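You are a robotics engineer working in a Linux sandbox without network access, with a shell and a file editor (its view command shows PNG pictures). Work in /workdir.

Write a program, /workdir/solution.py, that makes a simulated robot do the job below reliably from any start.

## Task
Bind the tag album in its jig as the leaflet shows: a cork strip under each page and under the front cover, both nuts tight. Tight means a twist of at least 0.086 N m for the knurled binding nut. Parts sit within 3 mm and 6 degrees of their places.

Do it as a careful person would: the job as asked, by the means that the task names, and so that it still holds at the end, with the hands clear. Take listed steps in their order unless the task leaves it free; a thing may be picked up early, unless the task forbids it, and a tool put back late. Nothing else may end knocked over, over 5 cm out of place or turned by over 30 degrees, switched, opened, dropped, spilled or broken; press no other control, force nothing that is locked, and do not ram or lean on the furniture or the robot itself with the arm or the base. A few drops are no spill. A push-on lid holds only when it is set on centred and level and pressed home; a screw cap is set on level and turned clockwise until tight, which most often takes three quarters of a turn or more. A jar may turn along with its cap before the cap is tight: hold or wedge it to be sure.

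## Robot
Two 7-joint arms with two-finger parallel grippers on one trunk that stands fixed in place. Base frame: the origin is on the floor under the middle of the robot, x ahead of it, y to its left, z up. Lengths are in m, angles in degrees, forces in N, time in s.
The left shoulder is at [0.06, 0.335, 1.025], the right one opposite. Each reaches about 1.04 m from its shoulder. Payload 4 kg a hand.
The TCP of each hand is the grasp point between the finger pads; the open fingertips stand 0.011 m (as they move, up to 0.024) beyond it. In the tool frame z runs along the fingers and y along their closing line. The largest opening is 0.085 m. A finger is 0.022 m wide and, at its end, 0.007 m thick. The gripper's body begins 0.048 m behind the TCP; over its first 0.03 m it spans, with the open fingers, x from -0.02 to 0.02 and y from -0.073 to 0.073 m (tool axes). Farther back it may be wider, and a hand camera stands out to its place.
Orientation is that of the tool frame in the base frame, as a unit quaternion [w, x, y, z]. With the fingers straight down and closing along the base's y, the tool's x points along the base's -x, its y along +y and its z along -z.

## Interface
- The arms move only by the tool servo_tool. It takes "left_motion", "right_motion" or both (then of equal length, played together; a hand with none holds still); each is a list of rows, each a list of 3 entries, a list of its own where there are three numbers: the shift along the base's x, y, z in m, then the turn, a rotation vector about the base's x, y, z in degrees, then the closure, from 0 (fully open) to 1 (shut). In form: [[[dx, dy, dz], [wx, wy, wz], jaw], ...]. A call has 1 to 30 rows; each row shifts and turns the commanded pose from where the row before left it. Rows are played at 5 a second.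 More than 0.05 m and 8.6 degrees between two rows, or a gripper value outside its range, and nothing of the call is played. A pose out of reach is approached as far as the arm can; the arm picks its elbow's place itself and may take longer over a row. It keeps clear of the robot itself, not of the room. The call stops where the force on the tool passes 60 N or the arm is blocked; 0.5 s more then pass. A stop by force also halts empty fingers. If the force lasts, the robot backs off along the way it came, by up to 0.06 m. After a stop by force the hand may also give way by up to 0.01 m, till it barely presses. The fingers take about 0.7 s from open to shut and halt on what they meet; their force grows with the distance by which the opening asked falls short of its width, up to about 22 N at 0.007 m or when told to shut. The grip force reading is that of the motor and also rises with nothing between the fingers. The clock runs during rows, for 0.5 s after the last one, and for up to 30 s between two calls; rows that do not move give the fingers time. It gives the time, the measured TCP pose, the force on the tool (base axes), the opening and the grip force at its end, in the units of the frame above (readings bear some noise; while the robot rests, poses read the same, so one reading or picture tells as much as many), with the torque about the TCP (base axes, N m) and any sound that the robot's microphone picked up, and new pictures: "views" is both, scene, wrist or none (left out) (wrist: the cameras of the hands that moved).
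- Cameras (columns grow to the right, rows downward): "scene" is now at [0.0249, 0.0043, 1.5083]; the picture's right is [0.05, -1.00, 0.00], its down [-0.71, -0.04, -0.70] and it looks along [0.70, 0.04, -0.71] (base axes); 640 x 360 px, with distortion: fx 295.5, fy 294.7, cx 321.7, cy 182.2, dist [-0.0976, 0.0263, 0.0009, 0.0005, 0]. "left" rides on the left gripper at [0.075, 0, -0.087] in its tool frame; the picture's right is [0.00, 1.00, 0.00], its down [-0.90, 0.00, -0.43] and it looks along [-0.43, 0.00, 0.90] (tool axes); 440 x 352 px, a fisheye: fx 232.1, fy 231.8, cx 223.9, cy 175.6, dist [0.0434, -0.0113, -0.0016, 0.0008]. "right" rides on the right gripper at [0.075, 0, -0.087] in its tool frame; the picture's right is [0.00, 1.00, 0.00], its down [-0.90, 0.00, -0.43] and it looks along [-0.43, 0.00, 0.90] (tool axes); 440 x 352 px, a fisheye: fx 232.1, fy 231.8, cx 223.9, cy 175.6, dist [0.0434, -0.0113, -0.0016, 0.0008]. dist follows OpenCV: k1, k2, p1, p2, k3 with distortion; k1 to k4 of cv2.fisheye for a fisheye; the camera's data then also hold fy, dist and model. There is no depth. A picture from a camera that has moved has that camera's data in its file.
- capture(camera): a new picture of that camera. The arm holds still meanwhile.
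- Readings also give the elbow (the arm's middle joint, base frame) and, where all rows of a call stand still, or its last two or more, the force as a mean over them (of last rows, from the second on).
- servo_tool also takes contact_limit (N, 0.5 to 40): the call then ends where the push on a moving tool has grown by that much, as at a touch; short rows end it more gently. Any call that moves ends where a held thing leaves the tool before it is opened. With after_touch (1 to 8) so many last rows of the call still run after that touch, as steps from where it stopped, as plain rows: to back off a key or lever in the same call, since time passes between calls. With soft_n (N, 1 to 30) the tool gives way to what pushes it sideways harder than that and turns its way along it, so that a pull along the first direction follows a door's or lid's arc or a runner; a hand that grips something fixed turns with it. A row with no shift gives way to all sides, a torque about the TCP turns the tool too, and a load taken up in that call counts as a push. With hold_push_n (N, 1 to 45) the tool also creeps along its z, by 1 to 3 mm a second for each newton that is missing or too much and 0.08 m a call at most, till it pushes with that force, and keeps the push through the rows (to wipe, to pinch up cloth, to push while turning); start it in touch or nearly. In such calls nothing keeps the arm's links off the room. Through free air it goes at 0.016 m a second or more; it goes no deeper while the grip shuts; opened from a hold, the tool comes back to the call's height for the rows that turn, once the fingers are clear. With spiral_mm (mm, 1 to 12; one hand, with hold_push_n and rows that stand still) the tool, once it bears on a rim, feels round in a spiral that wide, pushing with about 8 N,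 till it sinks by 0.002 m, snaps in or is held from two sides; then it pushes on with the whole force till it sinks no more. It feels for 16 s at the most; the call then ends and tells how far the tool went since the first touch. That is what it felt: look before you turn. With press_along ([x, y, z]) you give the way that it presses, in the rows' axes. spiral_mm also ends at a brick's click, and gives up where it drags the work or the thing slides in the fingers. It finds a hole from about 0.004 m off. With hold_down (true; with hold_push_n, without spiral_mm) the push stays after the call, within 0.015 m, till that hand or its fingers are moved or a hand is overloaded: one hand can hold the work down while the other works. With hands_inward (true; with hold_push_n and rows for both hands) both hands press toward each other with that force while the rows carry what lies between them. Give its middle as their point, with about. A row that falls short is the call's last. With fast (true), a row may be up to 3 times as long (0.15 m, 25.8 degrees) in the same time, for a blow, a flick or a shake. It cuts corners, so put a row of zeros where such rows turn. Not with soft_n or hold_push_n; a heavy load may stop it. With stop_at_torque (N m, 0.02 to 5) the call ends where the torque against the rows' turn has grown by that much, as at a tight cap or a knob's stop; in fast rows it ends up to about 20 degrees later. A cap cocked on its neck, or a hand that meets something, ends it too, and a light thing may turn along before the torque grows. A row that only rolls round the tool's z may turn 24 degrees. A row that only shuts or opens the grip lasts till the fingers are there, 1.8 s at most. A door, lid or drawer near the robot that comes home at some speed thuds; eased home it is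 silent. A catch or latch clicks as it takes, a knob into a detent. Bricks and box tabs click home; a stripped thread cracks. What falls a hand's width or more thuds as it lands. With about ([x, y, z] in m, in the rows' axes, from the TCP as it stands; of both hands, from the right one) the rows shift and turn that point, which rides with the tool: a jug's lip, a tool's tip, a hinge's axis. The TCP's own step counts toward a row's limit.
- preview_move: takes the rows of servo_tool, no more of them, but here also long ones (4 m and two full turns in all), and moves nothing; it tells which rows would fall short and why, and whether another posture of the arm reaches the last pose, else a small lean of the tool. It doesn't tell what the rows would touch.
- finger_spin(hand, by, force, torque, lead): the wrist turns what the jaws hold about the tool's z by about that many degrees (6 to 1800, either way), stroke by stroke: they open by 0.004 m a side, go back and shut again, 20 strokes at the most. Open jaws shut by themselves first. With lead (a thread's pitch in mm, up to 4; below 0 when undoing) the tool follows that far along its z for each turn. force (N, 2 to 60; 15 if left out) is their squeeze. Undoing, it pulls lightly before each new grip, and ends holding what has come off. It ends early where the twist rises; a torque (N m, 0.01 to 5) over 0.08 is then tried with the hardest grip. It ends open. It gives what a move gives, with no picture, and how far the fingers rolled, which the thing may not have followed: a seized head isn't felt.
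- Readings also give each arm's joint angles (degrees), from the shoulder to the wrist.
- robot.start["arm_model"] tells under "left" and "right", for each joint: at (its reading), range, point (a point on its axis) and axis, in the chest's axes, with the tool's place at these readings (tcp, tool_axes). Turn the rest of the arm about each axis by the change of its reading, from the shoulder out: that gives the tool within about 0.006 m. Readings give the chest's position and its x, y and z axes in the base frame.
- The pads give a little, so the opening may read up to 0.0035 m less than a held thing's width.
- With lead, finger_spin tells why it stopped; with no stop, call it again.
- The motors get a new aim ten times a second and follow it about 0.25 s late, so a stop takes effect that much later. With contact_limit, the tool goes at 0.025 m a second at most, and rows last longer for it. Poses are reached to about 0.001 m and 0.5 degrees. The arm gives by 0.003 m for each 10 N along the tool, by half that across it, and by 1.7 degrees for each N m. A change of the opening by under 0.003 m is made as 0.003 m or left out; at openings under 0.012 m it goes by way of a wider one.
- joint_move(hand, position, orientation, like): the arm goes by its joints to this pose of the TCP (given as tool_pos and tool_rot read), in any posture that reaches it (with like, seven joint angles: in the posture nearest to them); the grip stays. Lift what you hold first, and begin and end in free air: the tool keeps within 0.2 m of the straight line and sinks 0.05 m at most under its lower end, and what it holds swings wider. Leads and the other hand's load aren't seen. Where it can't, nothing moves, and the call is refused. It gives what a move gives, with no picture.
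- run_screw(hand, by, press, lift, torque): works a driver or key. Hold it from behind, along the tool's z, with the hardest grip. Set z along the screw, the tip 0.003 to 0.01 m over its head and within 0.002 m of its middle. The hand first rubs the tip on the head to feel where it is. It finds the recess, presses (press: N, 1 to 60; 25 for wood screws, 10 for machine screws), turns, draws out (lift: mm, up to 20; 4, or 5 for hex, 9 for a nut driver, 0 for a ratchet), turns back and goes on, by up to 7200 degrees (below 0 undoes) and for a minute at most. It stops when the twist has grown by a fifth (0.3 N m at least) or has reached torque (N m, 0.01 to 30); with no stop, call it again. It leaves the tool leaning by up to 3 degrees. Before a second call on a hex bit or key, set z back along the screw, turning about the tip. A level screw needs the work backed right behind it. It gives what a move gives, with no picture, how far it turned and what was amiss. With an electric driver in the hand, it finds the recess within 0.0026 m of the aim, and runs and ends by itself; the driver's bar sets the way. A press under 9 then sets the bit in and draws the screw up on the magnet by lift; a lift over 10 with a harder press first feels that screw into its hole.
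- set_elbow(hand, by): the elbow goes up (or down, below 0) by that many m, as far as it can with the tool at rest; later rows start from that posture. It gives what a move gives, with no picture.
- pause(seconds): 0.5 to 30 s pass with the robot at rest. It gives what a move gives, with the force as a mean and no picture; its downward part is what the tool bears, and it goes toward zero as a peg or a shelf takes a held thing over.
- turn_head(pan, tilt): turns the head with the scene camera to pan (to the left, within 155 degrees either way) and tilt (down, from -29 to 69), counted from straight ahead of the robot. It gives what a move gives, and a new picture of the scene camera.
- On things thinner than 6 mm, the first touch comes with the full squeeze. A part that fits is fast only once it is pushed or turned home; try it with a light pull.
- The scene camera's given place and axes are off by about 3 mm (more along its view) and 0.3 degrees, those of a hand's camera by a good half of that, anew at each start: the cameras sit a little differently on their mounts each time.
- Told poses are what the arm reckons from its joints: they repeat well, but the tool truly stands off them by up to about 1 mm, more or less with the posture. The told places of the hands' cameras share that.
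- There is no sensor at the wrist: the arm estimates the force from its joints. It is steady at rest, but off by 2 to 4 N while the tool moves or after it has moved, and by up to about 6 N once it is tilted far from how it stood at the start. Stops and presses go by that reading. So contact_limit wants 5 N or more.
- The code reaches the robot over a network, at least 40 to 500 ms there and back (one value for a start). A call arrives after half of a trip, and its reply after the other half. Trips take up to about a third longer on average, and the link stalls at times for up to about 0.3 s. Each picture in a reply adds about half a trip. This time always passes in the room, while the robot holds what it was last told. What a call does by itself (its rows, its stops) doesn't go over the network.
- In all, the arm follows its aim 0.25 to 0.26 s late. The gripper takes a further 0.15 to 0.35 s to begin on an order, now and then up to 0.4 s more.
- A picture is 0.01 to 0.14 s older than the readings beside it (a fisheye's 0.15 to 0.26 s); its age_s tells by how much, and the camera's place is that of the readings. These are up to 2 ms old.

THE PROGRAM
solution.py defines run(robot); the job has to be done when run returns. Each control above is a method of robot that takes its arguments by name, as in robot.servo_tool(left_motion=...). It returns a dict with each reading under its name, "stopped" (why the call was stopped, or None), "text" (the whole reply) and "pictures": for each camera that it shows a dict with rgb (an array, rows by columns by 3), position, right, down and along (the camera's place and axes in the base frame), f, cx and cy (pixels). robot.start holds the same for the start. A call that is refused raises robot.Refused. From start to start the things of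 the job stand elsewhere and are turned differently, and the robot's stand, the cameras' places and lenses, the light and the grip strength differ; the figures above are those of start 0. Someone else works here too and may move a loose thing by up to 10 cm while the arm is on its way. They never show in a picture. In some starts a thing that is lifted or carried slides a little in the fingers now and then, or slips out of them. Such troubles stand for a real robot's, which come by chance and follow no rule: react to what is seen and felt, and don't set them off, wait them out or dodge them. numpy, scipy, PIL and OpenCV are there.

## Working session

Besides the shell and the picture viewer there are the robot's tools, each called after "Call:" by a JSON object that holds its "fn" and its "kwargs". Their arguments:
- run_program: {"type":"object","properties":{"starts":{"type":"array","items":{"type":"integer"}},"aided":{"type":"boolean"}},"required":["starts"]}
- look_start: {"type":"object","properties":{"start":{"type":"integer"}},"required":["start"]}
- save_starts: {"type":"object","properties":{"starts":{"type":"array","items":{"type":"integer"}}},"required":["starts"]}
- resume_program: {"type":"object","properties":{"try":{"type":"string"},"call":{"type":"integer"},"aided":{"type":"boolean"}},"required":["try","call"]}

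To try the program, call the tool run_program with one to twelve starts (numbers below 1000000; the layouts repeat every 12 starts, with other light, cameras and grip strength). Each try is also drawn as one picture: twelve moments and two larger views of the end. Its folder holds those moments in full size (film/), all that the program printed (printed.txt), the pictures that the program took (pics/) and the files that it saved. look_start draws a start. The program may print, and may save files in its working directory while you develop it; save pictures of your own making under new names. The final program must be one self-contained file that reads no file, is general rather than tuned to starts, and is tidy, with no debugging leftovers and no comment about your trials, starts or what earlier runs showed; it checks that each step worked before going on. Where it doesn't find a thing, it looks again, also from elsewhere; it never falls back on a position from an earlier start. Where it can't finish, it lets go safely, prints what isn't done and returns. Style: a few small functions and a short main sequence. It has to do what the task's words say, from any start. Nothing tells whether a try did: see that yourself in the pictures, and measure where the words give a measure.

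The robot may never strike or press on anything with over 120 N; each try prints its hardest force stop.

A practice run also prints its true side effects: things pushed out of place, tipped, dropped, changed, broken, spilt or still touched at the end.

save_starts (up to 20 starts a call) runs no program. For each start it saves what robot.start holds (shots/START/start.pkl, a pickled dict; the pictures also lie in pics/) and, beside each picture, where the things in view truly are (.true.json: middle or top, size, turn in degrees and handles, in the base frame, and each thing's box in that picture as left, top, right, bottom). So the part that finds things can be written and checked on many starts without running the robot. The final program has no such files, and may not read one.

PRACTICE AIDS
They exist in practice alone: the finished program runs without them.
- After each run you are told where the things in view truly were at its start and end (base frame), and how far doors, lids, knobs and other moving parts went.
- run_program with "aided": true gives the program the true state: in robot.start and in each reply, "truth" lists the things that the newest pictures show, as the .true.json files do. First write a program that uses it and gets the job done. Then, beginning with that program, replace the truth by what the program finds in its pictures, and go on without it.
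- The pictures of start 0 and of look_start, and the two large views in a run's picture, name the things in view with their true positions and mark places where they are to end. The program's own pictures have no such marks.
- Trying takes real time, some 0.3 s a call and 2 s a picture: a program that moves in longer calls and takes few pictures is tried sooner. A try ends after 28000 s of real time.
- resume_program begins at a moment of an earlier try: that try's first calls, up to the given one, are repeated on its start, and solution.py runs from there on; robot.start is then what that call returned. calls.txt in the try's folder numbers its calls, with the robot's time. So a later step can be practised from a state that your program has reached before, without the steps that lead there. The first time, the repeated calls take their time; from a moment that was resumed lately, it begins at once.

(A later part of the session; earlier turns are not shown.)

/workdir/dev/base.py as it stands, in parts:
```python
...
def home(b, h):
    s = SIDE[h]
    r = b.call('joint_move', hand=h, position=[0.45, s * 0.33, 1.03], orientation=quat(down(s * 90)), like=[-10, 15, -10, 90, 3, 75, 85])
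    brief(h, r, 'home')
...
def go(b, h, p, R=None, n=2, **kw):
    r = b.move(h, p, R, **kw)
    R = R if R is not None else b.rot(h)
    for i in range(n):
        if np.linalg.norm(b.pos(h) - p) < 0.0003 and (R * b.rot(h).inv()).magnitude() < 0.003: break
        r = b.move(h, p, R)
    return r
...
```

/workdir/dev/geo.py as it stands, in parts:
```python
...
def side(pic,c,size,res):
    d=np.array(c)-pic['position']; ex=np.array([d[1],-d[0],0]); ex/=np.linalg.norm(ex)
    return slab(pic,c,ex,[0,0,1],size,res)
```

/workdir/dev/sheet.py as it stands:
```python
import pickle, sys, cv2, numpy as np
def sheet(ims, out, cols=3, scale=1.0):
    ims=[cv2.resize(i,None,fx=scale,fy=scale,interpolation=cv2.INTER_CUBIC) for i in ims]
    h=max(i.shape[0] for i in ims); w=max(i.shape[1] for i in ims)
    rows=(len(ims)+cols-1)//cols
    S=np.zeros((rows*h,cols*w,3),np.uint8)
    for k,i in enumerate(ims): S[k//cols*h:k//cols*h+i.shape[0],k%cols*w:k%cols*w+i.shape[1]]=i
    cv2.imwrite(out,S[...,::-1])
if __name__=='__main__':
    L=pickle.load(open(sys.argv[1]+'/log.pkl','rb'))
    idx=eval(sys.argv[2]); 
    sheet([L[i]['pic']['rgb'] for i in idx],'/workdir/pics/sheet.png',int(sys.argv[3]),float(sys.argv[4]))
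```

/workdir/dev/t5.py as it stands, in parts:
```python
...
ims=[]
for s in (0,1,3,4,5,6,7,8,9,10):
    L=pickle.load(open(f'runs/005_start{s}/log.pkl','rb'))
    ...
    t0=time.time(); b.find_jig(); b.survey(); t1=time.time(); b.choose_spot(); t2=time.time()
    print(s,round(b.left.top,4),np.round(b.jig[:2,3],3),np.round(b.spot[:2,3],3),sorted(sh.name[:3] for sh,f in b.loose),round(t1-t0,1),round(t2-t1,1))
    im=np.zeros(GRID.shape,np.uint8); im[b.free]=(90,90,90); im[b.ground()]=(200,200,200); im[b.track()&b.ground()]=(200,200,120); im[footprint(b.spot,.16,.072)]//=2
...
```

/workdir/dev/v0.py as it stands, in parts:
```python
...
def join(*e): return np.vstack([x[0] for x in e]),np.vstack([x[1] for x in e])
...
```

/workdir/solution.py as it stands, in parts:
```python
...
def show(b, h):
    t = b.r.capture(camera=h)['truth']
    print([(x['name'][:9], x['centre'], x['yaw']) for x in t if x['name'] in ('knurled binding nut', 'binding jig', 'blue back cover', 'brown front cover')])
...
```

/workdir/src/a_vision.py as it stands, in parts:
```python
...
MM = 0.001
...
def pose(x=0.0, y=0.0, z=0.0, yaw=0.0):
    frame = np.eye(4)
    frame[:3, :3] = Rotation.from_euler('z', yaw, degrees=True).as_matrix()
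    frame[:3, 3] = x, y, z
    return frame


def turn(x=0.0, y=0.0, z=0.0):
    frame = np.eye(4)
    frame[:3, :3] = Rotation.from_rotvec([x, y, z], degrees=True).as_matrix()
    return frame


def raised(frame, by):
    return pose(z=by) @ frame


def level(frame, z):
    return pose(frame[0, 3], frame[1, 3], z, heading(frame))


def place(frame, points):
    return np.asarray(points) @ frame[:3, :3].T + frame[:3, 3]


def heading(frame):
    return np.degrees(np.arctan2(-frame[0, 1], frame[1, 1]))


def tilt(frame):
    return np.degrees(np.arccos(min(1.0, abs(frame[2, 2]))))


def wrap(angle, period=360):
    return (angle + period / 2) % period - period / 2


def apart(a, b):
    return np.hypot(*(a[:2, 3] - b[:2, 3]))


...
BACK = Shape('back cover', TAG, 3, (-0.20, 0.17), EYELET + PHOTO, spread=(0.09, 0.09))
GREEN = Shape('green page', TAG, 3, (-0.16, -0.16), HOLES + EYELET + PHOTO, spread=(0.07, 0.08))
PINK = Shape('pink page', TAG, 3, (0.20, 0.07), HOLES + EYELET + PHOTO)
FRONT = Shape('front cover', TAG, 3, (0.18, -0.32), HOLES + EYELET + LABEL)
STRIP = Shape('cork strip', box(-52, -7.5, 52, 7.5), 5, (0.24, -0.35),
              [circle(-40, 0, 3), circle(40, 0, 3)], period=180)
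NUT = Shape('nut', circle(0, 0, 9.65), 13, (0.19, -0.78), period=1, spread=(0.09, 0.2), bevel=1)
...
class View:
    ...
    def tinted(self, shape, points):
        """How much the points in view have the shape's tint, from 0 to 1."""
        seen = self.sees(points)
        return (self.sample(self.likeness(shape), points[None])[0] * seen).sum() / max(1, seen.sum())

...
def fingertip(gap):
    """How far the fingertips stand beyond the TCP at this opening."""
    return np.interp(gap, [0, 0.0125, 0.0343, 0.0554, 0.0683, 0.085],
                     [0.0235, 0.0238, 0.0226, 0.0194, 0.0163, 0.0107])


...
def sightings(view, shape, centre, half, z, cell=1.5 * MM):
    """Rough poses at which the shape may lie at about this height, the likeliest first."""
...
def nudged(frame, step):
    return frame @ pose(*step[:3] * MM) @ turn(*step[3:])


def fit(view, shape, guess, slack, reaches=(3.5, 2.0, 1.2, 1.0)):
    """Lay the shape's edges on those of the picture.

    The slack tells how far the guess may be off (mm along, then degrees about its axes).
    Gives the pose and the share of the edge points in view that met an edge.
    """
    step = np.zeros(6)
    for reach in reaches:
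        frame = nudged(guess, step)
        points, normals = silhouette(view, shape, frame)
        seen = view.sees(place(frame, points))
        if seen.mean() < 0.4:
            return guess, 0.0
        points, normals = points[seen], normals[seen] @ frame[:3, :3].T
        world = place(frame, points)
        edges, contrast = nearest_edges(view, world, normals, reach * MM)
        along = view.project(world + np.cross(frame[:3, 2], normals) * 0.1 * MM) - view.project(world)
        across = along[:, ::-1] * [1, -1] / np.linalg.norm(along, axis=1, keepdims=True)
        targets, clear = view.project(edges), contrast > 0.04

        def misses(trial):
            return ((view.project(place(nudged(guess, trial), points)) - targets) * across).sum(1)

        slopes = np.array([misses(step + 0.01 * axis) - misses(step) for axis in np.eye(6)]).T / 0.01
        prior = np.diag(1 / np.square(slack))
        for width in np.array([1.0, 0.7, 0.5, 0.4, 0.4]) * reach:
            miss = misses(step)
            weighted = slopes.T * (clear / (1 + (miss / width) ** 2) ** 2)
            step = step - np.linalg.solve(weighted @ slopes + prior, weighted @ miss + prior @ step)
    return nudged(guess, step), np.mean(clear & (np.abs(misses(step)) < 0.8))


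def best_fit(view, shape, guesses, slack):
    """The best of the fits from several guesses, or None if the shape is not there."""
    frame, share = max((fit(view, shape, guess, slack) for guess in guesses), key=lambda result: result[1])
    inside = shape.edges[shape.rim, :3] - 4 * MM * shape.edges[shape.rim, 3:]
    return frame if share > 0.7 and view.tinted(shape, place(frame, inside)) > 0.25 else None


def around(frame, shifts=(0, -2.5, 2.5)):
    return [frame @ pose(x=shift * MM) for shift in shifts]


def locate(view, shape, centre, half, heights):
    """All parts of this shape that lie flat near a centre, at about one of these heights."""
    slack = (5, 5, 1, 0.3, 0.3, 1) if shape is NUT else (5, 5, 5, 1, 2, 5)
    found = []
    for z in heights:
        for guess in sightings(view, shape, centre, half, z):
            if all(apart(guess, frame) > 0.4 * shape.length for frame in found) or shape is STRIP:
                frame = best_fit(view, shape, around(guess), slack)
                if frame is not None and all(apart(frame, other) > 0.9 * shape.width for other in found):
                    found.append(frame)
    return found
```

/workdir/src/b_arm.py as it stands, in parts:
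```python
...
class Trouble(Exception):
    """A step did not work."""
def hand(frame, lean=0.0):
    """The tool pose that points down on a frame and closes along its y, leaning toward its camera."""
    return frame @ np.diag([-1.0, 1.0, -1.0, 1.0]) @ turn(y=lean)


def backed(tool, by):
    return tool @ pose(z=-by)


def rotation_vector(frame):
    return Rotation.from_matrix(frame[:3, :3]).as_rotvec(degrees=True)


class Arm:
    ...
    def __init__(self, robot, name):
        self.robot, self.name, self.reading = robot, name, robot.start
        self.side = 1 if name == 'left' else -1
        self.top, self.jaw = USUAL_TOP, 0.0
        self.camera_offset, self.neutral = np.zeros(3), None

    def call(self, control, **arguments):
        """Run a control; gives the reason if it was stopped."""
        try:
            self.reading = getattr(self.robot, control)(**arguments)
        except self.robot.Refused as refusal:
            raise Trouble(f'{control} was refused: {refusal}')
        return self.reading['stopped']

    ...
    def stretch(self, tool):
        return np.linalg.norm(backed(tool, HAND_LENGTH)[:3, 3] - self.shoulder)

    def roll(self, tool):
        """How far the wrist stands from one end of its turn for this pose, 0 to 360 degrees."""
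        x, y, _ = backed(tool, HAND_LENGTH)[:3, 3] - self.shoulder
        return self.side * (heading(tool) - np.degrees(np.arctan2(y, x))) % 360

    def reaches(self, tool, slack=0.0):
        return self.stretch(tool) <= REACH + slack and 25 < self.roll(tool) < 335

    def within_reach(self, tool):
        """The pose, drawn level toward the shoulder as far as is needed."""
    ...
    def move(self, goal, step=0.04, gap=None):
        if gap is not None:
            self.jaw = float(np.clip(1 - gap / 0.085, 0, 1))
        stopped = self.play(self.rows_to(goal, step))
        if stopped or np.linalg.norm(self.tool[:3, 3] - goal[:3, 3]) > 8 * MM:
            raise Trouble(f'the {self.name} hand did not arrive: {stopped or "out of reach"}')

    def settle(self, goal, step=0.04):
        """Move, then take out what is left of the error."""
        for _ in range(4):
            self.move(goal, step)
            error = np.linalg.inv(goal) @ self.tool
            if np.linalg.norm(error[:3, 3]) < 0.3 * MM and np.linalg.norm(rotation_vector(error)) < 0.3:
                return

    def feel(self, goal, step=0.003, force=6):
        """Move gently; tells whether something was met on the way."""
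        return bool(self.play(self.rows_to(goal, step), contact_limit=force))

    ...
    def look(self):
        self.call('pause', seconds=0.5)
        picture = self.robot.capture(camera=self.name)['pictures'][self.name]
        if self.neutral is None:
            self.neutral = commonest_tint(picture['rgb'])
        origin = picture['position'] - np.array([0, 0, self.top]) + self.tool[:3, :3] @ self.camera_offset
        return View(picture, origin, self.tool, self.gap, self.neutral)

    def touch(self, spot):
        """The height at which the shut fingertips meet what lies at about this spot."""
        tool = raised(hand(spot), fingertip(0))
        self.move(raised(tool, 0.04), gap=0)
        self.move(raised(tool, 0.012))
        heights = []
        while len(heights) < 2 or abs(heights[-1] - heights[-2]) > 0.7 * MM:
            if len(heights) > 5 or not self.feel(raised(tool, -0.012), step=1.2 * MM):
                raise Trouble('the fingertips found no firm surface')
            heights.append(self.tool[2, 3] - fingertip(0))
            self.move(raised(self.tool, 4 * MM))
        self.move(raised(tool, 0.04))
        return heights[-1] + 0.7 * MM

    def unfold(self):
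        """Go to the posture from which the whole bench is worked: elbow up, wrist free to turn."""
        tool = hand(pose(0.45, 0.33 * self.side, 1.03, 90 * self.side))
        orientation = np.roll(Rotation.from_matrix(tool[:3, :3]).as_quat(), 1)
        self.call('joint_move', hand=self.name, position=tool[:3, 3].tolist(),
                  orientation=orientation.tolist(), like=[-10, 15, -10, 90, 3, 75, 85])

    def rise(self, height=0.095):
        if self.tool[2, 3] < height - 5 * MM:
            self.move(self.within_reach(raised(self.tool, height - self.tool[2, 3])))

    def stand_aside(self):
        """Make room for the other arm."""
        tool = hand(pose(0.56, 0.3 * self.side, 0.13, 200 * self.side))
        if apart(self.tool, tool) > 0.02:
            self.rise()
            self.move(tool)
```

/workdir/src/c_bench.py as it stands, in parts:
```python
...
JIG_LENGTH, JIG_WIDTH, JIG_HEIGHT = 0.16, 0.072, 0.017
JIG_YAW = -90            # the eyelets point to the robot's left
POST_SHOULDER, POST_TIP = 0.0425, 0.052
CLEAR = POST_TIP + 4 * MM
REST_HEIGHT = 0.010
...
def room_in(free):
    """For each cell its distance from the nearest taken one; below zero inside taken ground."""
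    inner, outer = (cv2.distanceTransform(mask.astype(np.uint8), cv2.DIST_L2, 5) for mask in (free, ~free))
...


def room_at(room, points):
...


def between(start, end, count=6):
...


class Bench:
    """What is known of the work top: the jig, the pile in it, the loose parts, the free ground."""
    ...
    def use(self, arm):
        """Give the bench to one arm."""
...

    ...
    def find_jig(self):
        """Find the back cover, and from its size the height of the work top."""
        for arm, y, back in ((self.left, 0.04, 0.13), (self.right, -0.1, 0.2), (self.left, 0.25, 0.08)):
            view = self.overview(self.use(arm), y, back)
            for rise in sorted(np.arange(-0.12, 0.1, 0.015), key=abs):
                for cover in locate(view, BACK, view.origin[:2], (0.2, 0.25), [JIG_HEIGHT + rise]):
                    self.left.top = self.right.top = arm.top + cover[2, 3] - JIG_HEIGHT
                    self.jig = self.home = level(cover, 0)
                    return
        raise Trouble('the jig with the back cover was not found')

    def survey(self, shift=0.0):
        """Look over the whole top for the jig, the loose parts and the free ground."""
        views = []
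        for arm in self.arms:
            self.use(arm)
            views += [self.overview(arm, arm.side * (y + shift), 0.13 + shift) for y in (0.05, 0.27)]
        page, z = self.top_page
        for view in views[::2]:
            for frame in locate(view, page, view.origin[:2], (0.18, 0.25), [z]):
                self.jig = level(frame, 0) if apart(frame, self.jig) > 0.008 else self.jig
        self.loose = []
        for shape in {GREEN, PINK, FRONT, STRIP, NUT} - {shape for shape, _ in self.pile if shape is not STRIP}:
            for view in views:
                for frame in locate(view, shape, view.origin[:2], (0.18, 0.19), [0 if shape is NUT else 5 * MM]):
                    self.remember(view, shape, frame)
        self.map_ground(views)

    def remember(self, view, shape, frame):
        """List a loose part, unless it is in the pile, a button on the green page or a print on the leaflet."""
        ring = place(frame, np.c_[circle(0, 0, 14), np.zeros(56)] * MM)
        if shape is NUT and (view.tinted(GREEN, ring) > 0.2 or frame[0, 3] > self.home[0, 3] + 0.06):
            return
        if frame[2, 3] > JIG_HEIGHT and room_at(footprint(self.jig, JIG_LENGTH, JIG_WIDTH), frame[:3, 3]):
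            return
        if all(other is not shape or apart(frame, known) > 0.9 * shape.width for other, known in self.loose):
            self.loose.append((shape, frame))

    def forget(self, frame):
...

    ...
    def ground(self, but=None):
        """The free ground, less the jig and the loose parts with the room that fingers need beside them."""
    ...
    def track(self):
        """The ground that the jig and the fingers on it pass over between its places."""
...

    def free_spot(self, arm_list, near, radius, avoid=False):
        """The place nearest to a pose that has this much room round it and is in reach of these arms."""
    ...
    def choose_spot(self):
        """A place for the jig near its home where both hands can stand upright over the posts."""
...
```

View /workdir/pics/sheet.png

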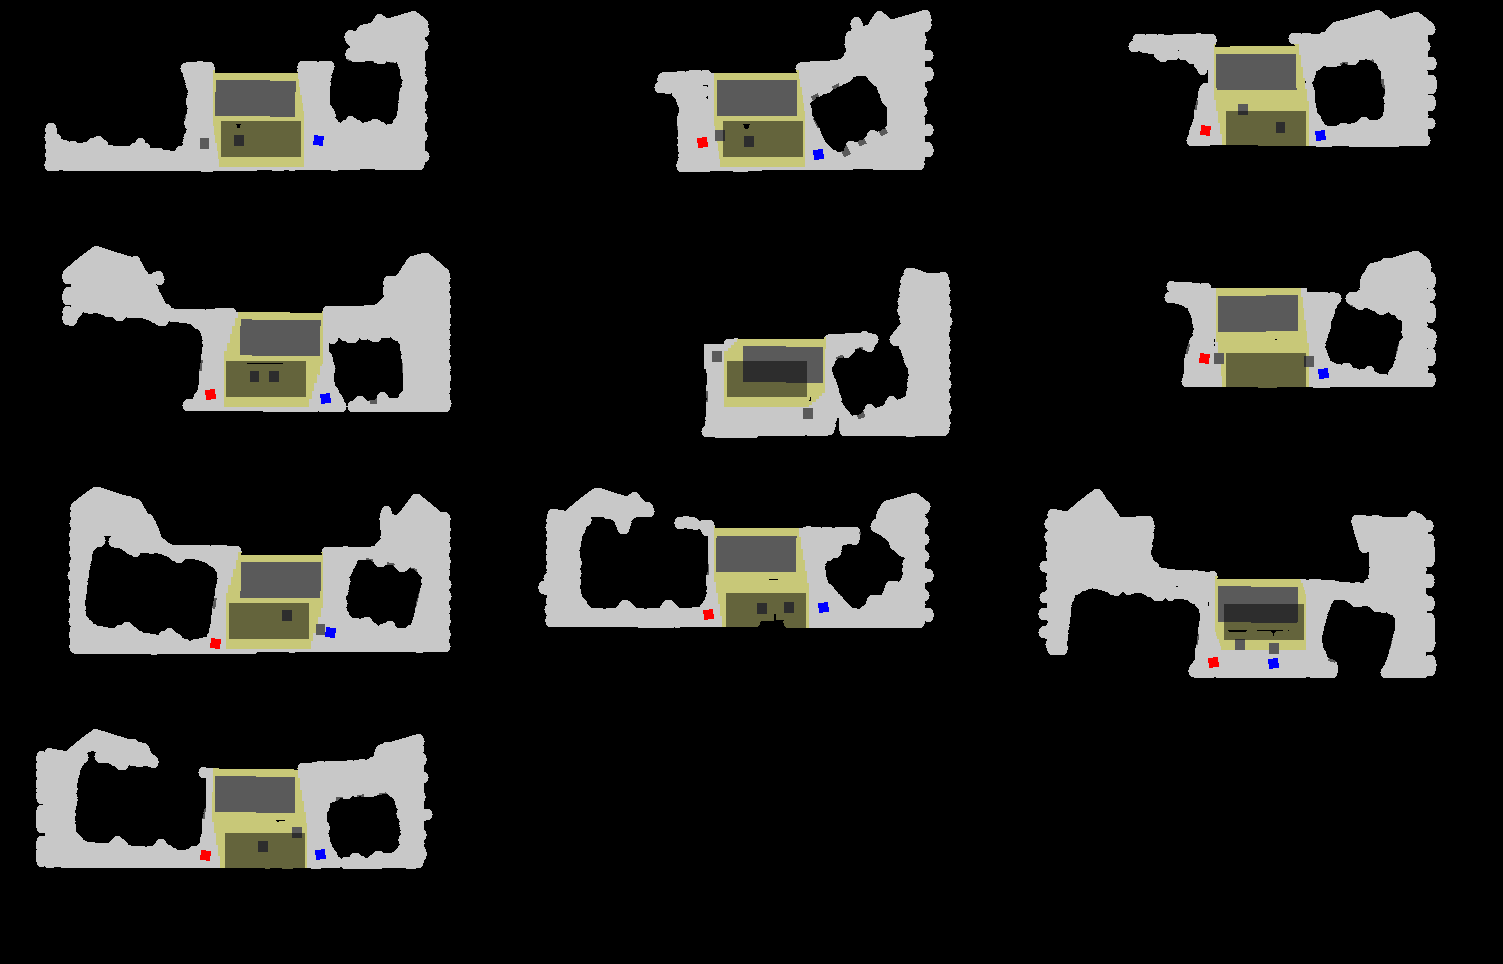

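```bash
cd /workdir; python3 - <<'E'
s=open('src/a_vision.py').read()
s=s.replace('''        points, normals = points[seen], normals[seen] @ frame[:3, :3].T
''','''        endwise = np.abs(normals[seen, 0]) > 0.7
        points, normals = points[seen], normals[seen] @ frame[:3, :3].T
''')
s=s.replace('''    return nudged(guess, step), np.mean(clear & (np.abs(misses(step)) < 0.8))''','''    met = clear & (np.abs(misses(step)) < 0.8)
    return nudged(guess, step), np.mean([met[group].sum() / max(1, group.sum()) for group in (endwise, ~endwise)])''')
s=s.replace('''    Gives the pose and the share of the edge points in view that met an edge.''','''    Gives the pose and the share of the edge points in view that met an edge, with those
    that face along the shape counting as much as those that face across it.''')
a=s.index('def locate(')
s=s[:a]+'''def overlap(shape, a, b):
    x, y, _ = np.abs(place(np.linalg.inv(a), b[:3, 3]))
    return x < 0.9 * shape.length and y < 0.9 * shape.width


def locate(view, shape, centre, half, z):
    """All parts of this shape that lie flat near a centre, at about this height."""
    slack = (5, 5, 0.3, 0.1, 0.1, 1) if shape is NUT else (5, 5, 5, 1, 2, 5)
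    found = []
    for guess in sightings(view, shape, centre, half, z):
        if not any(overlap(shape, frame, guess) for frame in found):
            frame = best_fit(view, shape, around(guess), slack)
            found += [] if frame is None else [frame]
    return found
'''
open('src/a_vision.py','w').write(s)
s=open('src/c_bench.py').read()
s=s.replace('[JIG_HEIGHT + rise]','JIG_HEIGHT + rise').replace('(0.18, 0.25), [z])','(0.18, 0.25), z)').replace('[0 if shape is NUT else 5 * MM]','0 if shape is NUT else 7 * MM')
s=s.replace('other is not shape or apart(frame, known) > 0.9 * shape.width for','other is not shape or not overlap(shape, known, frame) for')
open('src/c_bench.py','w').write(s)
E
python3 dev/t5.py
cat > src/d_job.py <<'E'


# ---------------------------------------------------------------- handling

TORQUE = 0.15            # N m, well over the 0.086 that count as tight
PITCH = 0.8              # mm
LYING = (5, 5, 5, 1, 2, 5)
SEATED = (3, 3, 3, 0.2, 0.2, 3)
HELD = (3, 1, 3, 1, 3, 1)
NUDGES = [(0, 0), (0, 0), (0, 0.6), (0, -0.6), (0.6, 0), (-0.6, 0), (0.5, 0.5), (-0.5, -0.5), (0.5, -0.5),
          (-0.5, 0.5), (0, 1.1), (0, -1.1), (1.1, 0), (-1.1, 0)]


def attempt(bench, step, *arguments, tries=4):
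    """Do a step; after trouble clear the hands, look over the top afresh and begin it again."""
    for count in range(tries):
        try:
            if count:
                bench.survey(shift=0.04 * ((count - 1) % 2))
            return step(bench, *arguments)
        except Trouble as trouble:
            last = trouble
            print(f'{trouble}; trying again' if count < tries - 1 else trouble)
            let_go(bench)
    raise last


def let_go(bench):
    """Set down what a hand still holds and lift the hands off the work."""
    for arm in bench.arms:
        if arm.load is not None and abs(arm.gap - arm.load[0].width) < 4 * MM:
            shape, held, origin = arm.load
            arm.move(arm.within_reach(raised(arm.tool, max(0, CLEAR - (arm.tool @ held)[2, 3]))), step=0.005)
            set_down(arm, origin)
        arm.load = None
        arm.grip(min(0.085, arm.gap + 0.012))
        arm.rise()


def calibrate(bench, arm):
    """Find where the camera truly sits on the hand, from the back cover as seen from two sides."""
    covers, tools = [], []
    for yaw in (90, 270) if arm.roll(arm.tool) < 180 else (270, 90):
        tool = arm.within_reach(hand(pose(*bench.jig[:2, 3], 0.1, arm.side * yaw)))
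        arm.move(tool, gap=0.085)
        view = arm.look()
        found = locate(view, BACK, bench.jig[:2, 3], (0.02, 0.02), JIG_HEIGHT)
        if not found:
            raise Trouble('the back cover is not where it was')
        covers.append(best_fit(view, BACK, found, SEATED))
        tools.append(view.tool)
    system = np.vstack([np.c_[tool[:3, :3], -np.eye(3)[:, :2]] for tool in tools])
    misses = np.concatenate([[0, 0, JIG_HEIGHT] - cover[:3, 3] for cover in covers])
    solution = np.linalg.lstsq(system, misses, rcond=None)[0]
    arm.camera_offset = arm.camera_offset + solution[:3]
    bench.jig = pose(*solution[3:], 0, heading(covers[0]) + wrap(heading(covers[1]) - heading(covers[0])) / 2)


def get_ready(bench, arm):
    """Feel how high the top stands for this arm, and tune its camera."""
    bench.use(arm)
    arm.top += arm.touch(bench.free_spot([arm], pose(*bench.jig[:2, 3] + [-0.06, 0.11 * arm.side], 0, 180), 0.028))
    calibrate(bench, arm)


def opening(shape):
    return shape.width + 0.014


def grip_pose(shape, frame, yaw, lean):
    """The tool pose that takes a part across its width, with the fingertips just off the ground."""
    depth = {STRIP: 0.5 * MM, NUT: 3 * MM}.get(shape, -2 * MM)
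    depth = max(depth, MM - frame[2, 3]) + 0.011 * abs(np.sin(np.radians(lean)))
    return backed(hand(frame @ pose(z=depth, yaw=yaw), lean), fingertip(shape.width))


def choose_grip(bench, arm, shape, frame):
    """The turn and lean for taking a part: upright if it is in reach, with room for fingers and camera."""
    room = room_in(bench.ground(but=frame))
    fingers = [(x, y * (opening(shape) / 2 + 0.005), 0) for x in (-0.008, 0.008) for y in (-1, 1)]

    def cost(grip):
        tool = grip_pose(shape, frame, *grip)
        if not arm.reaches(raised(tool, 0.012), slack=0.006):
            return np.inf
        crowding = max(0, 0.012 - room_at(room, place(tool, fingers)).min()) if shape is NUT else 0
        at_leaflet = max(0, place(tool, [0.075, 0, -0.087])[0] - bench.home[0, 3] - 0.07)
        return abs(grip[1]) + 500 * crowding + 30 * at_leaflet + abs(arm.roll(tool) - 180) / 300

    grips = [(yaw, lean) for yaw in range(0, 360, 15 if shape is NUT else 180) for lean in range(-36, 37, 3)]
    best = min(grips, key=cost)
    return best if cost(best) < np.inf else None


def close_in(bench, arm, shape, frame):
    """Bring the open hand over a loose part and follow it by eye; gives its pose and the tool's for the grip."""
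    for _ in range(4):
        grip = choose_grip(bench, arm, shape, frame)
        if grip is None:
            break
        above = arm.within_reach(raised(grip_pose(shape, frame, *grip), 0.03))
        if apart(arm.tool, above) > 0.015 or abs(wrap(heading(above) - heading(arm.tool))) > 15:
            arm.rise()
            arm.move(arm.within_reach(raised(above, max(0, 0.09 - above[2, 3]))), gap=opening(shape))
        arm.move(above, gap=opening(shape))
        view = arm.look()
        found = locate(view, shape, frame[:2, 3], (0.02, 0.02), frame[2, 3])
        if not found:
            break
        seen = min(found, key=lambda other: apart(other, frame))
        z = min((0, REST_HEIGHT), key=lambda height: abs(height - seen[2, 3]))
        swing = wrap(heading(seen) - heading(frame), shape.period)
        seen = pose(*seen[:2, 3], z if abs(z - seen[2, 3]) < 2.5 * MM else seen[2, 3], heading(frame) + swing)
        if apart(seen, frame) < 0.008 and abs(swing) < 8:
            return seen, grip_pose(shape, seen, *grip)
        frame = seen
    raise Trouble(f'the {shape.name} is not where it was')


def clasp(arm, shape, frame, tool):
    """Lower the open hand onto a part and shut it; gives the part's pose in the tool's frame."""
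    arm.move(raised(tool, 0.012))
    if arm.feel(tool, step=0.004, force=8) and arm.tool[2, 3] > tool[2, 3] + 2 * MM:
        raise Trouble(f'the fingers met something beside the {shape.name}')
    arm.settle(tool)
    arm.grip(shape.width - 0.008)
    if abs(arm.gap - shape.width) > 3.5 * MM:
        raise Trouble(f'the fingers missed the {shape.name}')
    return np.linalg.inv(tool) @ raised(frame, tool[2, 3] - arm.tool[2, 3])


def pick(bench, arm, shape, frame):
    """Take a loose part and lift it clear of the posts."""
    bench.use(arm)
    origin, tool = close_in(bench, arm, shape, frame)
    arm.load = shape, clasp(arm, shape, origin, tool), origin
    bench.forget(frame)
    arm.move(raised(tool, 0.012), step=0.01)
    arm.move(arm.within_reach(raised(tool, CLEAR - origin[2, 3])), step=0.02)


def set_down(arm, spot):
    shape, held, _ = arm.load
    tool = spot @ np.linalg.inv(held)
    arm.move(arm.within_reach(raised(tool, CLEAR - spot[2, 3])))
    arm.move(raised(tool, 0.008), step=0.02)
    arm.feel(raised(tool, 0.3 * MM))
    arm.load = None
    arm.grip(opening(shape))
    arm.move(arm.within_reach(raised(arm.tool, 0.03)))


def shift_part(bench, shape, frame, user):
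    """Move a loose part off the jig's track, to where the arm that needs it can take it upright."""
    grips = {arm: choose_grip(bench, arm, shape, frame) for arm in (user, *bench.arms)}
    able = [arm for arm, grip in grips.items() if grip is not None]
    if not able:
        raise Trouble(f'the {shape.name} is out of reach')
    arm = min(able, key=lambda arm: abs(grips[arm][1]))
    spot = bench.free_spot([arm, user], level(frame, 0), shape.length / 2 + 0.02, bench.track())
    pick(bench, arm, shape, frame)
    set_down(arm, level(spot, 0) @ pose(yaw=heading(arm.load[2]) - heading(spot)))
    bench.loose.append((shape, spot))
    return spot


def fetch(bench, arm, shape):
    """Take the loose part of this shape that lies nearest to the arm."""
    frames = [frame for other, frame in bench.loose if other is shape]
    if not frames:
        raise Trouble(f'no loose {shape.name} was found')
    frame = min(frames, key=lambda frame: np.linalg.norm(frame[:3, 3] - arm.shoulder))
    grip = choose_grip(bench, arm, shape, frame)
    if grip is None or abs(grip[1]) > (0 if shape is NUT else 6):
        frame = shift_part(bench, shape, frame, arm)
    pick(bench, arm, shape, frame)


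# ---------------------------------------------------------------- the jig

def see_pile(bench, arm, over=None):
    """Look at the pile from close by."""
    bench.use(arm)
    frame = bench.jig if over is None else over
    arm.move(arm.within_reach(hand(level(frame, CLEAR + 0.026) @ pose(yaw=0))), gap=0.085)
    return arm.look()


def on_posts(bench, view, shape, z):
    """The pose of a page or strip if it lies on the posts at about this height, else None."""
    seat = bench.seat(shape, z)
    frame = best_fit(view, shape, around(seat), SEATED)
    if frame is None:
        frame = next(iter(locate(view, shape, seat[:2, 3], (0.012, 0.012), z)), None)
    if frame is not None and abs(frame[2, 3] - z) < 1.8 * MM and tilt(frame) < 1.5:
        return frame @ pose(yaw=180 * round((heading(seat) - heading(frame)) / 180) if shape is STRIP else 0)
    return None


def follow_jig(bench, view):
    """Take the place of the posts from the parts that lie uppermost on them."""
    page = on_posts(bench, view, *bench.top_page)
    if page is None:
        raise Trouble('the jig is not where it was')
    bench.jig = level(page, 0)
    if bench.pile[-1][0] is STRIP:
        strip = on_posts(bench, view, *bench.pile[-1])
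        if strip is not None:
            bench.jig = between(bench.jig, level(strip @ np.linalg.inv(bench.seat(STRIP, 0, np.eye(4))), 0), 3)[1]


def jig_grip(arm, jig):
    """The tool pose that takes the jig by the sides of its end, slanting in from the arm's side."""
    end = -arm.side * np.sign(np.sin(np.radians(-heading(jig))))
    return backed(hand(jig @ pose(x=0.06 * end, z=0.011, yaw=90 - 90 * end), lean=37), fingertip(JIG_WIDTH))


def slide_jig(bench, goal):
    """Slide the jig over the top to a pose."""
    for _ in range(4):
        arm = min(bench.arms, key=lambda arm: max(arm.stretch(jig_grip(arm, end)) for end in (bench.jig, goal))
                  + 0.02 * (arm is bench.right))
        follow_jig(bench, see_pile(bench, arm))
        if apart(bench.jig, goal) < 2 * MM and abs(wrap(heading(bench.jig) - heading(goal))) < 2:
            return
        grip = jig_grip(arm, bench.jig)
        arm.move(arm.within_reach(raised(backed(grip, 0.06), 0.04)), gap=0.085)
        arm.move(backed(grip, 0.035), step=0.02)
        if arm.feel(grip, step=0.005, force=8) and apart(arm.tool, grip) > 3 * MM:
            raise Trouble('the fingers met something beside the jig')
        arm.grip(0)
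        if abs(arm.gap - JIG_WIDTH) > 4 * MM:
            raise Trouble('the fingers missed the jig')
        arm.settle(jig_grip(arm, goal), step=0.008)
        arm.grip(0.085)
        arm.move(backed(arm.tool, 0.06), step=0.02)
        bench.jig = goal
    raise Trouble('the jig did not come to its place')


def draw_jig_near(bench):
    """Clear the way and draw the jig to where both hands can stand upright over its posts."""
    room = room_in(~bench.track())
    nuts = sorted((frame for shape, frame in bench.loose if shape is NUT), key=lambda frame: -frame[1, 3])
    for shape, frame in list(bench.loose):
        if room_at(room, place(frame, shape.edges[shape.rim, :3])).min() < 2 * MM:
            on_right = shape is STRIP or (shape is NUT and frame is nuts[-1])
            shift_part(bench, shape, frame, bench.arms[on_right])
    slide_jig(bench, bench.spot)


# ---------------------------------------------------------------- pages and strips

def see_held(arm):
    """Measure anew how the held part sits in the fingers."""
    shape, held, origin = arm.load
    view = arm.look()
    frame = best_fit(view, shape, around(view.tool @ held), HELD)
    if frame is None:
        guesses = [view.tool @ held @ pose(x * MM, 0, z * MM) @ turn(y=pitch)
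                   for x in range(-12, 13, 4) for z in (0, -4) for pitch in (0, -6, 6)]
        frame = best_fit(view, shape, guesses, HELD)
    if frame is None:
        raise Trouble(f'the {shape.name} is not seen in the fingers')
    arm.load = shape, np.linalg.inv(view.tool) @ frame, origin
    return frame


def thread_on(bench, arm, gates):
    """Lead the held part down the posts, past their tips and their shoulders, and let go."""
    shape = arm.load[0]
    seat = bench.seat(shape, bench.pile_top)
    holes = place(np.linalg.inv(seat), [bench.post(index, bench.pile_top)[:3, 3] for index in (0, 1)])
    if shape is STRIP and arm.roll(seat @ np.linalg.inv(arm.load[1])) > 180:
        seat = seat @ pose(yaw=180)

    def tool_at(z, nudge=(0, 0)):
        return level(seat, z) @ pose(*np.multiply(nudge, MM)) @ np.linalg.inv(arm.load[1])

    arm.move(tool_at(gates[0] + 4 * MM))
    see_held(arm)
    for gate in gates:
        goal = max(gate - 4 * MM, bench.pile_top - 0.3 * MM)
        for nudge in NUDGES:
            arm.settle(tool_at(gate + 2 * MM, nudge))
            arm.feel(tool_at(goal, nudge), step=1.2 * MM, force=5)
            if place(see_held(arm), holes)[:, 2].max() < (gate + goal) / 2:
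                break
        else:
            raise Trouble(f'the {shape.name} does not go down the posts')
    arm.feel(tool_at(bench.pile_top, nudge))
    arm.load = None
    arm.grip(shape.width + 0.012)
    arm.move(raised(arm.tool, 0.03))


def add_layer(bench, shape):
    """Put the next page or strip on the posts, and see that it lies down flat."""
    arm = bench.right if shape is STRIP else bench.left
    for _ in range(4):
        view = see_pile(bench, arm)
        if on_posts(bench, view, shape, bench.pile_top) is not None:
            bench.pile.append((shape, bench.pile_top))
            return
        follow_jig(bench, view)
        if apart(bench.jig, bench.spot) > 0.006 or abs(wrap(heading(bench.jig) - JIG_YAW)) > 8:
            draw_jig_near(bench)
            continue
        fetch(bench, arm, shape)
        thread_on(bench, arm, (POST_TIP, POST_SHOULDER))
    raise Trouble(f'the {shape.name} does not lie on the pile')


# ---------------------------------------------------------------- nuts

def start_nut(bench, arm, index):
    """Set a nut level on the tip of a post, and keep hold of it."""
    fetch(bench, arm, NUT)
    held = arm.load[1]
    upright = hand(bench.post(index, CLEAR - held[2, 3] * -1) @ pose(yaw=90))
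    arm.settle(upright)
    view = arm.look()
    follow_jig(bench, view)
    nut = best_fit(view, NUT, [view.tool @ held], (3, 1, 0.2, 0.1, 0.1, 1))
    if nut is None or apart(nut, view.tool) > 1.5 * MM:
        raise Trouble('the nut has shifted in the fingers')
    above = hand(bench.post(index, POST_TIP + 2 * MM + held[2, 3]) @ pose(yaw=90))
    arm.settle(above)
    arm.feel(raised(above, -0.008), step=MM, force=5)
    arm.load = None


def spin(arm, by):
    """Turn the nut between the fingers; tells whether it came tight."""
    stopped = arm.call('finger_spin', hand=arm.name, by=by, force=15, torque=TORQUE, lead=PITCH)
    arm.jaw = 1 - arm.gap / 0.085
    if stopped and 'torque' not in stopped:
        raise Trouble(f'the nut did not turn: {stopped}')
    return bool(stopped)


def fasten(bench, index):
    """Screw a nut down its post until it is tight, and feel that it sits on the cover."""
    arm = bench.arms[index]
    view = see_pile(bench, arm)
    follow_jig(bench, view)
    post = bench.post(index, bench.pile_top)
    grip = hand(raised(post, 3 * MM + fingertip(NUT.width)) @ pose(yaw=90))
    if best_fit(view, NUT, [raised(post, z * MM) for z in (0, 3, 6)], (1, 1, 3, 0.1, 0.1, 1)) is None:
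        start_nut(bench, arm, index)
        spin(arm, 720)
        grip = raised(level(arm.tool @ np.diag([-1.0, 1.0, -1.0, 1.0]), 0), 0)
        grip = hand(pose(*arm.tool[:2, 3], bench.pile_top + 4 * MM + fingertip(NUT.width), heading(arm.tool)))
    else:
        arm.move(raised(grip, 0.025), gap=opening(NUT))
    arm.settle(grip)
    if not (spin(arm, 1800) or spin(arm, 720)) or not spin(arm, 180):
        raise Trouble('the nut does not come tight')
    arm.grip(opening(NUT))
    arm.move(raised(arm.tool, 0.02))
    height = arm.touch(raised(post, NUT.height) @ pose(yaw=90)) - bench.pile_top
    if abs(height - NUT.height) > 1.5 * MM:
        raise Trouble('the nut does not sit on the cover')


# ---------------------------------------------------------------- the job

def prepare(bench):
    for arm in bench.arms[::-1]:
        arm.unfold()
    bench.find_jig()
    bench.survey()


def run(robot):
    bench = Bench(robot)
    prepare(bench)
    for arm in bench.arms[::-1]:
        attempt(bench, get_ready, arm)
    bench.home = bench.jig
    bench.choose_spot()
    attempt(bench, draw_jig_near)
    for shape in (STRIP, GREEN, STRIP, PINK, STRIP, FRONT):
        attempt(bench, add_layer, shape)
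    for index in (0, 1, 0):
        attempt(bench, fasten, index)
    attempt(bench, slide_jig, bench.home)
    for arm in bench.arms:
        arm.stand_aside()
E
sed -i 's/self.camera_offset, self.neutral = np.zeros(3), None/self.camera_offset, self.neutral = np.zeros(3), None\n        self.load = None     # while it holds a part: its shape, its pose in the tool, and where it lay/' src/b_arm.py
```

```text
0 0.801 [0.724 0.01 ] [ 0.642 -0.002] ['cor', 'cor', 'cor', 'fro', 'gre', 'nut', 'nut', 'pin'] 6.9 0.2
1 0.8029 [0.724 0.009] [ 0.642 -0.003] ['cor', 'cor', 'cor', 'cor', 'fro', 'gre', 'nut', 'nut', 'pin'] 6.5 0.2
3 0.8033 [0.777 0.012] [ 0.663 -0.008] ['cor', 'cor', 'cor', 'fro', 'gre', 'nut', 'nut', 'pin'] 6.4 0.2
4 0.8004 [ 0.727 -0.04 ] [ 0.645 -0.012] ['cor', 'cor', 'cor', 'fro', 'gre', 'nut', 'nut', 'pin'] 6.6 0.2
5 0.8028 [ 0.674 -0.043] [ 0.644 -0.011] ['cor', 'cor', 'cor', 'fro', 'gre', 'nut', 'nut', 'pin'] 7.2 0.2
6 0.8041 [0.776 0.008] [ 0.662 -0.008] ['cor', 'cor', 'cor', 'fro', 'gre', 'nut', 'nut', 'pin'] 6.4 0.2
7 0.8057 [ 0.724 -0.04 ] [ 0.642 -0.016] ['cor', 'cor', 'cor', 'fro', 'gre', 'nut', 'nut', 'pin'] 6.8 0.2
8 0.8048 [0.778 0.01 ] [ 0.664 -0.01 ] ['cor', 'cor', 'cor', 'fro', 'gre', 'nut', 'nut', 'pin'] 6.9 0.2
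9 0.8039 [0.676 0.01 ] [ 0.642 -0.002] ['cor', 'cor', 'cor', 'fro', 'gre', 'nut', 'nut', 'pin'] 7.0 0.2
10 0.8039 [0.778 0.011] [ 0.664 -0.009] ['cor', 'cor', 'cor', 'fro', 'gre', 'nut', 'nut', 'pin'] 6.9 0.2
```

```bash
cd /workdir; python3 - <<'E'
s=open('src/d_job.py').read()
a=s.index('def see_pile('); b=s.index('def on_posts(')
s=s[:a]+'''def inward(arm, frame, lean=0.0):
    """The tool pose over a place on the jig with the camera turned toward the jig's other end."""
    return hand(frame @ pose(yaw=90 + 90 * arm.side), lean)


def see_pile(arm, tool):
    arm.move(arm.within_reach(raised(tool, CLEAR + 0.024)), gap=0.085)
    return arm.look()


'''+s[b:]
a=s.index('    end = -arm.side'); b=s.index('def slide_jig(')
s=s[:a]+'''    return backed(inward(arm, jig @ pose(x=-0.06 * arm.side, z=0.011), lean=37), fingertip(JIG_WIDTH))


'''+s[b:]
s=s.replace("follow_jig(bench, see_pile(bench, arm))","follow_jig(bench, see_pile(bench.use(arm), inward(arm, bench.jig)))")
s=s.replace('''        view = see_pile(bench, arm)
        if on_posts''','''        view = see_pile(bench.use(arm), hand(bench.seat(shape, 0)))
        if on_posts''')
a=s.index('def start_nut('); b=s.index('def spin(')
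s=s[:a]+'''def start_nut(bench, arm, index):
    """Set a nut level on the tip of a post, and keep hold of it."""
    fetch(bench, arm, NUT)
    held = arm.load[1]
    arm.move(inward(arm, bench.post(index, CLEAR + held[2, 3])))
    view = arm.look()
    follow_jig(bench, view)
    nut = best_fit(view, NUT, [view.tool @ held], (3, 1, 0.2, 0.1, 0.1, 1))
    if nut is None or apart(nut, view.tool) > 1.5 * MM:
        raise Trouble('the nut has shifted in the fingers')
    above = inward(arm, bench.post(index, POST_TIP + MM + held[2, 3]))
    arm.settle(above)
    arm.feel(raised(above, -0.008), step=MM, force=5)
    arm.load = None


'''+s[b:]
a=s.index('def fasten('); b=s.index('# ---------------------------------------------------------------- the job')
s=s[:a]+'''def fasten(bench, index):
    """Screw a nut down its post until it is tight, and feel that it sits on the cover."""
    arm = bench.use(bench.arms[index])
    view = see_pile(arm, inward(arm, bench.post(index, 0)))
    follow_jig(bench, view)
    post = bench.post(index, bench.pile_top)
    height = bench.pile_top + 4 * MM + fingertip(NUT.width)
    if best_fit(view, NUT, [raised(post, z * MM) for z in (0, 3, 6)], (1, 1, 3, 0.1, 0.1, 1)) is None:
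        start_nut(bench, arm, index)
        spin(arm, 720)
        arm.move(hand(level(arm.tool, height)))
    else:
        arm.move(inward(arm, level(post, height + 0.02)), gap=opening(NUT))
        arm.settle(inward(arm, level(post, height)))
    if not (spin(arm, 1800) or spin(arm, 720)) or not spin(arm, 180):
        raise Trouble('the nut does not come tight')
    arm.grip(opening(NUT))
    arm.move(raised(arm.tool, 0.02))
    if abs(arm.touch(level(arm.tool, bench.pile_top + NUT.height)) - bench.pile_top - NUT.height) > 1.5 * MM:
        raise Trouble('the nut does not sit on the cover')


'''+s[b:]
open('src/d_job.py','w').write(s)
s=open('src/c_bench.py').read()
s=s.replace('CLEAR = POST_TIP + 4 * MM','CLEAR = POST_TIP + 6 * MM')
open('src/c_bench.py','w').write(s)
s=open('src/b_arm.py').read()
s=s.replace("self.move(raised(tool, 0.04), gap=0)\n        self.move(raised(tool, 0.012))","self.move(raised(tool, 0.02), gap=0)\n        self.move(raised(tool, 0.01))").replace("        self.move(raised(tool, 0.04))\n        return heights","        self.move(raised(tool, 0.02))\n        return heights")
open('src/b_arm.py','w').write(s)
s=open('src/d_job.py').read()
s=s.replace('''    bench.use(arm)
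    arm.top += arm.touch(bench.free_spot([arm], pose(*bench.jig[:2, 3] + [-0.06, 0.11 * arm.side], 0, 180), 0.028))
''','''    spot = bench.free_spot([arm], pose(*bench.jig[:2, 3] + [-0.06, 0.11 * arm.side], 0, 180), 0.028)
    bench.use(arm).move(arm.within_reach(hand(raised(spot, 0.09))), gap=0)
    arm.top += arm.touch(spot)
    arm.rise()
''')
open('src/d_job.py','w').write(s)
E
cat > dev/wrap.py <<'E'


# ================= development wrapper (not part of the final program)
import pickle, traceback, sys, os
_out = None
def T_(*a):
    print(*a, file=_out, flush=True)
def F_(f, ref=None):
    if f is None: return 'None'
    if ref is not None:
        d = np.linalg.inv(ref) @ f
        return '[%.2f %.2f %.2f | %.2f %.2f %.2f]' % (*(d[:3, 3] / MM), *rotation_vector(d))
    return '[%.1f %.1f %.1f y%.2f t%.2f]' % (*(f[:3, 3] / MM), heading(f), tilt(f))
def _pack(r):
    r = dict(r)
    if r.get('pictures'):
        r['pictures'] = {c: {**p, 'rgb': cv2.imencode('.png', p['rgb'])[1].tobytes()} for c, p in r['pictures'].items()}
    return r
def _unpack(r):
    r = dict(r)
    if r.get('pictures'):
        r['pictures'] = {c: {**p, 'rgb': cv2.imdecode(np.frombuffer(p['rgb'], np.uint8), 1)} for c, p in r['pictures'].items()}
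    return r
class Rec_:
    def __init__(s, robot, past=None):
        s.robot, s.past = robot, list(past or [])
        s.Refused = robot.Refused if robot else KeyError
        s.log = [s.past.pop(0)] if past else [('start', {}, _pack(robot.start))]
        s.start = _unpack(s.log[0][2]); s.clock = 0; s.truth = None
    def __getattr__(s, name):
        def f(**kw):
            if s.past:
                e = s.past.pop(0); assert e[0] == name, (len(s.log), e[0], name); r = _unpack(e[2])
            elif s.robot is None:
                raise SystemExit('replay ended')
            else:
                r = getattr(s.robot, name)(**kw); e = (name, kw, _pack(r))
            s.log.append(e); s.clock = r.get('clock', s.clock)
            if name == 'capture': s.truth = r.get('truth')
            extra = [l for l in r.get('text', '').split('\n') if any(w in l for w in ('sound', 'heard', 'reach', 'rolled', 'stopped'))]
            if extra: T_('   #%d %s:' % (len(s.log) - 1, name), ' / '.join(l[:110] for l in extra))
            return r
        return f
_rec = None
def _hook(owner, name, show):
    old = owner[name] if isinstance(owner, dict) else getattr(owner, name)
    def new(*a, **k):
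        r = old(*a, **k)
        T_('#%d %.0fs %s' % (len(_rec.log) - 1, _rec.clock, name), show(r, *a, **k))
        return r
    if isinstance(owner, dict): owner[name] = new
    else: setattr(owner, name, new)
def _true(shape, f):
    key = {'back cover': 'back', 'green page': 'green', 'pink page': 'pink', 'front cover': 'front', 'cork strip': 'cork', 'nut': 'nut'}[shape.name]
    ts = [t for t in (_rec.truth or []) if key in t['name'] and 'yaw' in t]
    if not ts or f is None: return ''
    t = min(ts, key=lambda t: np.linalg.norm(np.array(t['centre']) - f[:3, 3] - [0, 0, .8]))
    return 'true %d %d %d y%d t%d' % (*np.round(np.array([*t['centre'][:2], t['foot_top_z'][0] - .8]) / MM), t['yaw'], t['tilt'])
_G = globals(); _share = [0]; _fit = fit
def fit(*a, **k):
    r = _fit(*a, **k); _share[0] = max(_share[0], r[1]); return r
_bf = best_fit
def best_fit(*a, **k):
    _share[0] = 0; return _bf(*a, **k)
exec(open('/workdir/dev/hooks.py').read())
_run = run
def run(robot, past=None):
    global _rec, _out
    _out = open('trace.txt', 'w') if robot else sys.stdout
    if robot and RESUME: past = pickle.load(open('/workdir/' + RESUME[0] + '/log.pkl', 'rb'))[:RESUME[1] + 1]
    _rec = Rec_(robot, past)
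    try:
        _run(_rec)
    except Stop_:
        print('stopped for development')
    except Exception:
        traceback.print_exc(file=_out); print('EXCEPTION', traceback.format_exc()[-300:])
    finally:
        if robot: pickle.dump(_rec.log, open('log.pkl', 'wb'))
class Stop_(BaseException): pass
if STOP_AT:
    def _stop(*a, **k): raise Stop_()
    _G[STOP_AT] = _stop
E
cat > dev/hooks.py <<'E'
_hook(Bench, 'survey', lambda r, b, **k: 'jig ' + F_(b.jig) + ' ' + ' '.join(s.name[:3] + F_(f) for s, f in b.loose))
_hook(Bench, 'choose_spot', lambda r, b: F_(b.spot))
_hook(Arm, 'touch', lambda r, a, s: '%s %.2f at %s' % (a.name, r / MM, F_(s)))
_hook(Arm, 'feel', lambda r, a, g, **k: '%s %s off %s F %s' % (a.name, r, F_(a.tool, g), a.reading[a.name + '_ft_force']))
_hook(Arm, 'settle', lambda r, a, g, **k: '%s off %s' % (a.name, F_(a.tool, g)))
_hook(_G, 'calibrate', lambda r, b, a: '%s top %.4f offset %s jig %s %s' % (a.name, a.top, np.round(a.camera_offset / MM, 2), F_(b.jig), _true(BACK, b.jig)))
_hook(_G, 'close_in', lambda r, b, a, s, f: '%s %s %s tool %s' % (s.name, F_(r[0]), _true(s, r[0]), F_(r[1])))
_hook(_G, 'clasp', lambda r, a, s, f, t: 'gap %.4f' % a.gap)
_hook(_G, 'on_posts', lambda r, b, v, s, z: '%s q%.2f %s %s' % (s.name, _share[0], F_(r), _true(s, r)))
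_hook(_G, 'see_held', lambda r, a: 'q%.2f %s hand %s %s' % (_share[0], F_(r), F_(a.load[1] @ np.diag([-1., 1, -1, 1]) @ pose(yaw=180 * (a.load[1][1, 1] < 0)), np.eye(4)), _true(a.load[0], r)))
_hook(_G, 'let_go', lambda r, b: '')
_hook(_G, 'set_down', lambda r, a, s: F_(s))
_hook(_G, 'spin', lambda r, a, by: '%s %s tool %s' % (by, r, F_(a.tool)))
_T0 = Trouble.__init__
def _T1(s, *a): _T0(s, *a); T_('#%d %.0fs TROUBLE' % (len(_rec.log) - 1, _rec.clock), *a)
Trouble.__init__ = _T1
E
cat > dev/build.sh <<'E'
#!/bin/bash
# build.sh [STOP_AT] [RESUME_RUN CALL]
cd /workdir
if [ "$1" = final ]; then cat src/[a-z]_*.py > solution.py; exit; fi
cat src/[a-z]_*.py > solution.py
echo "STOP_AT='$1'" >> solution.py
if [ -n "$2" ]; then echo "RESUME=('$2',$3)" >> solution.py; else echo "RESUME=None" >> solution.py; fi
cat dev/wrap.py >> solution.py
python3 -c "import solution"
E
chmod +x dev/build.sh; dev/build.sh fasten; sed -i "s/print(s,round/print([(sh.name[:3],np.round(f[:3,3],3)) for sh,f in b.loose if sh is STRIP]); print(s,round/; s/for s in (0,1,3,4,5,6,7,8,9,10)/for s in (1,)/" dev/t5.py; python3 dev/t5.py
```

```text
[('cor', array([ 0.669, -0.14 ,  0.008])), ('cor', array([0.847, 0.119, 0.009])), ('cor', array([ 0.691, -0.176,  0.007])), ('cor', array([ 0.71 , -0.217,  0.006]))]
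1 0.8029 [0.724 0.009] [ 0.642 -0.003] ['cor', 'cor', 'cor', 'cor', 'fro', 'gre', 'nut', 'nut', 'pin'] 7.2 0.2
```

```bash
cd /workdir; python3 - <<'E'
s=open('src/c_bench.py').read()
s=s.replace('''        if shape is NUT and (view.tinted(GREEN, ring) > 0.2 or frame[0, 3] > self.home[0, 3] + 0.06):
            return
''','''        ahead, aside = frame[:2, 3] - self.home[:2, 3]
        if (shape is NUT and view.tinted(GREEN, ring) > 0.2) or (ahead > 0.06 and abs(aside) < 0.3):
            return
''')
open('src/c_bench.py','w').write(s)
E
dev/build.sh fasten
```

```text
(no output)
```

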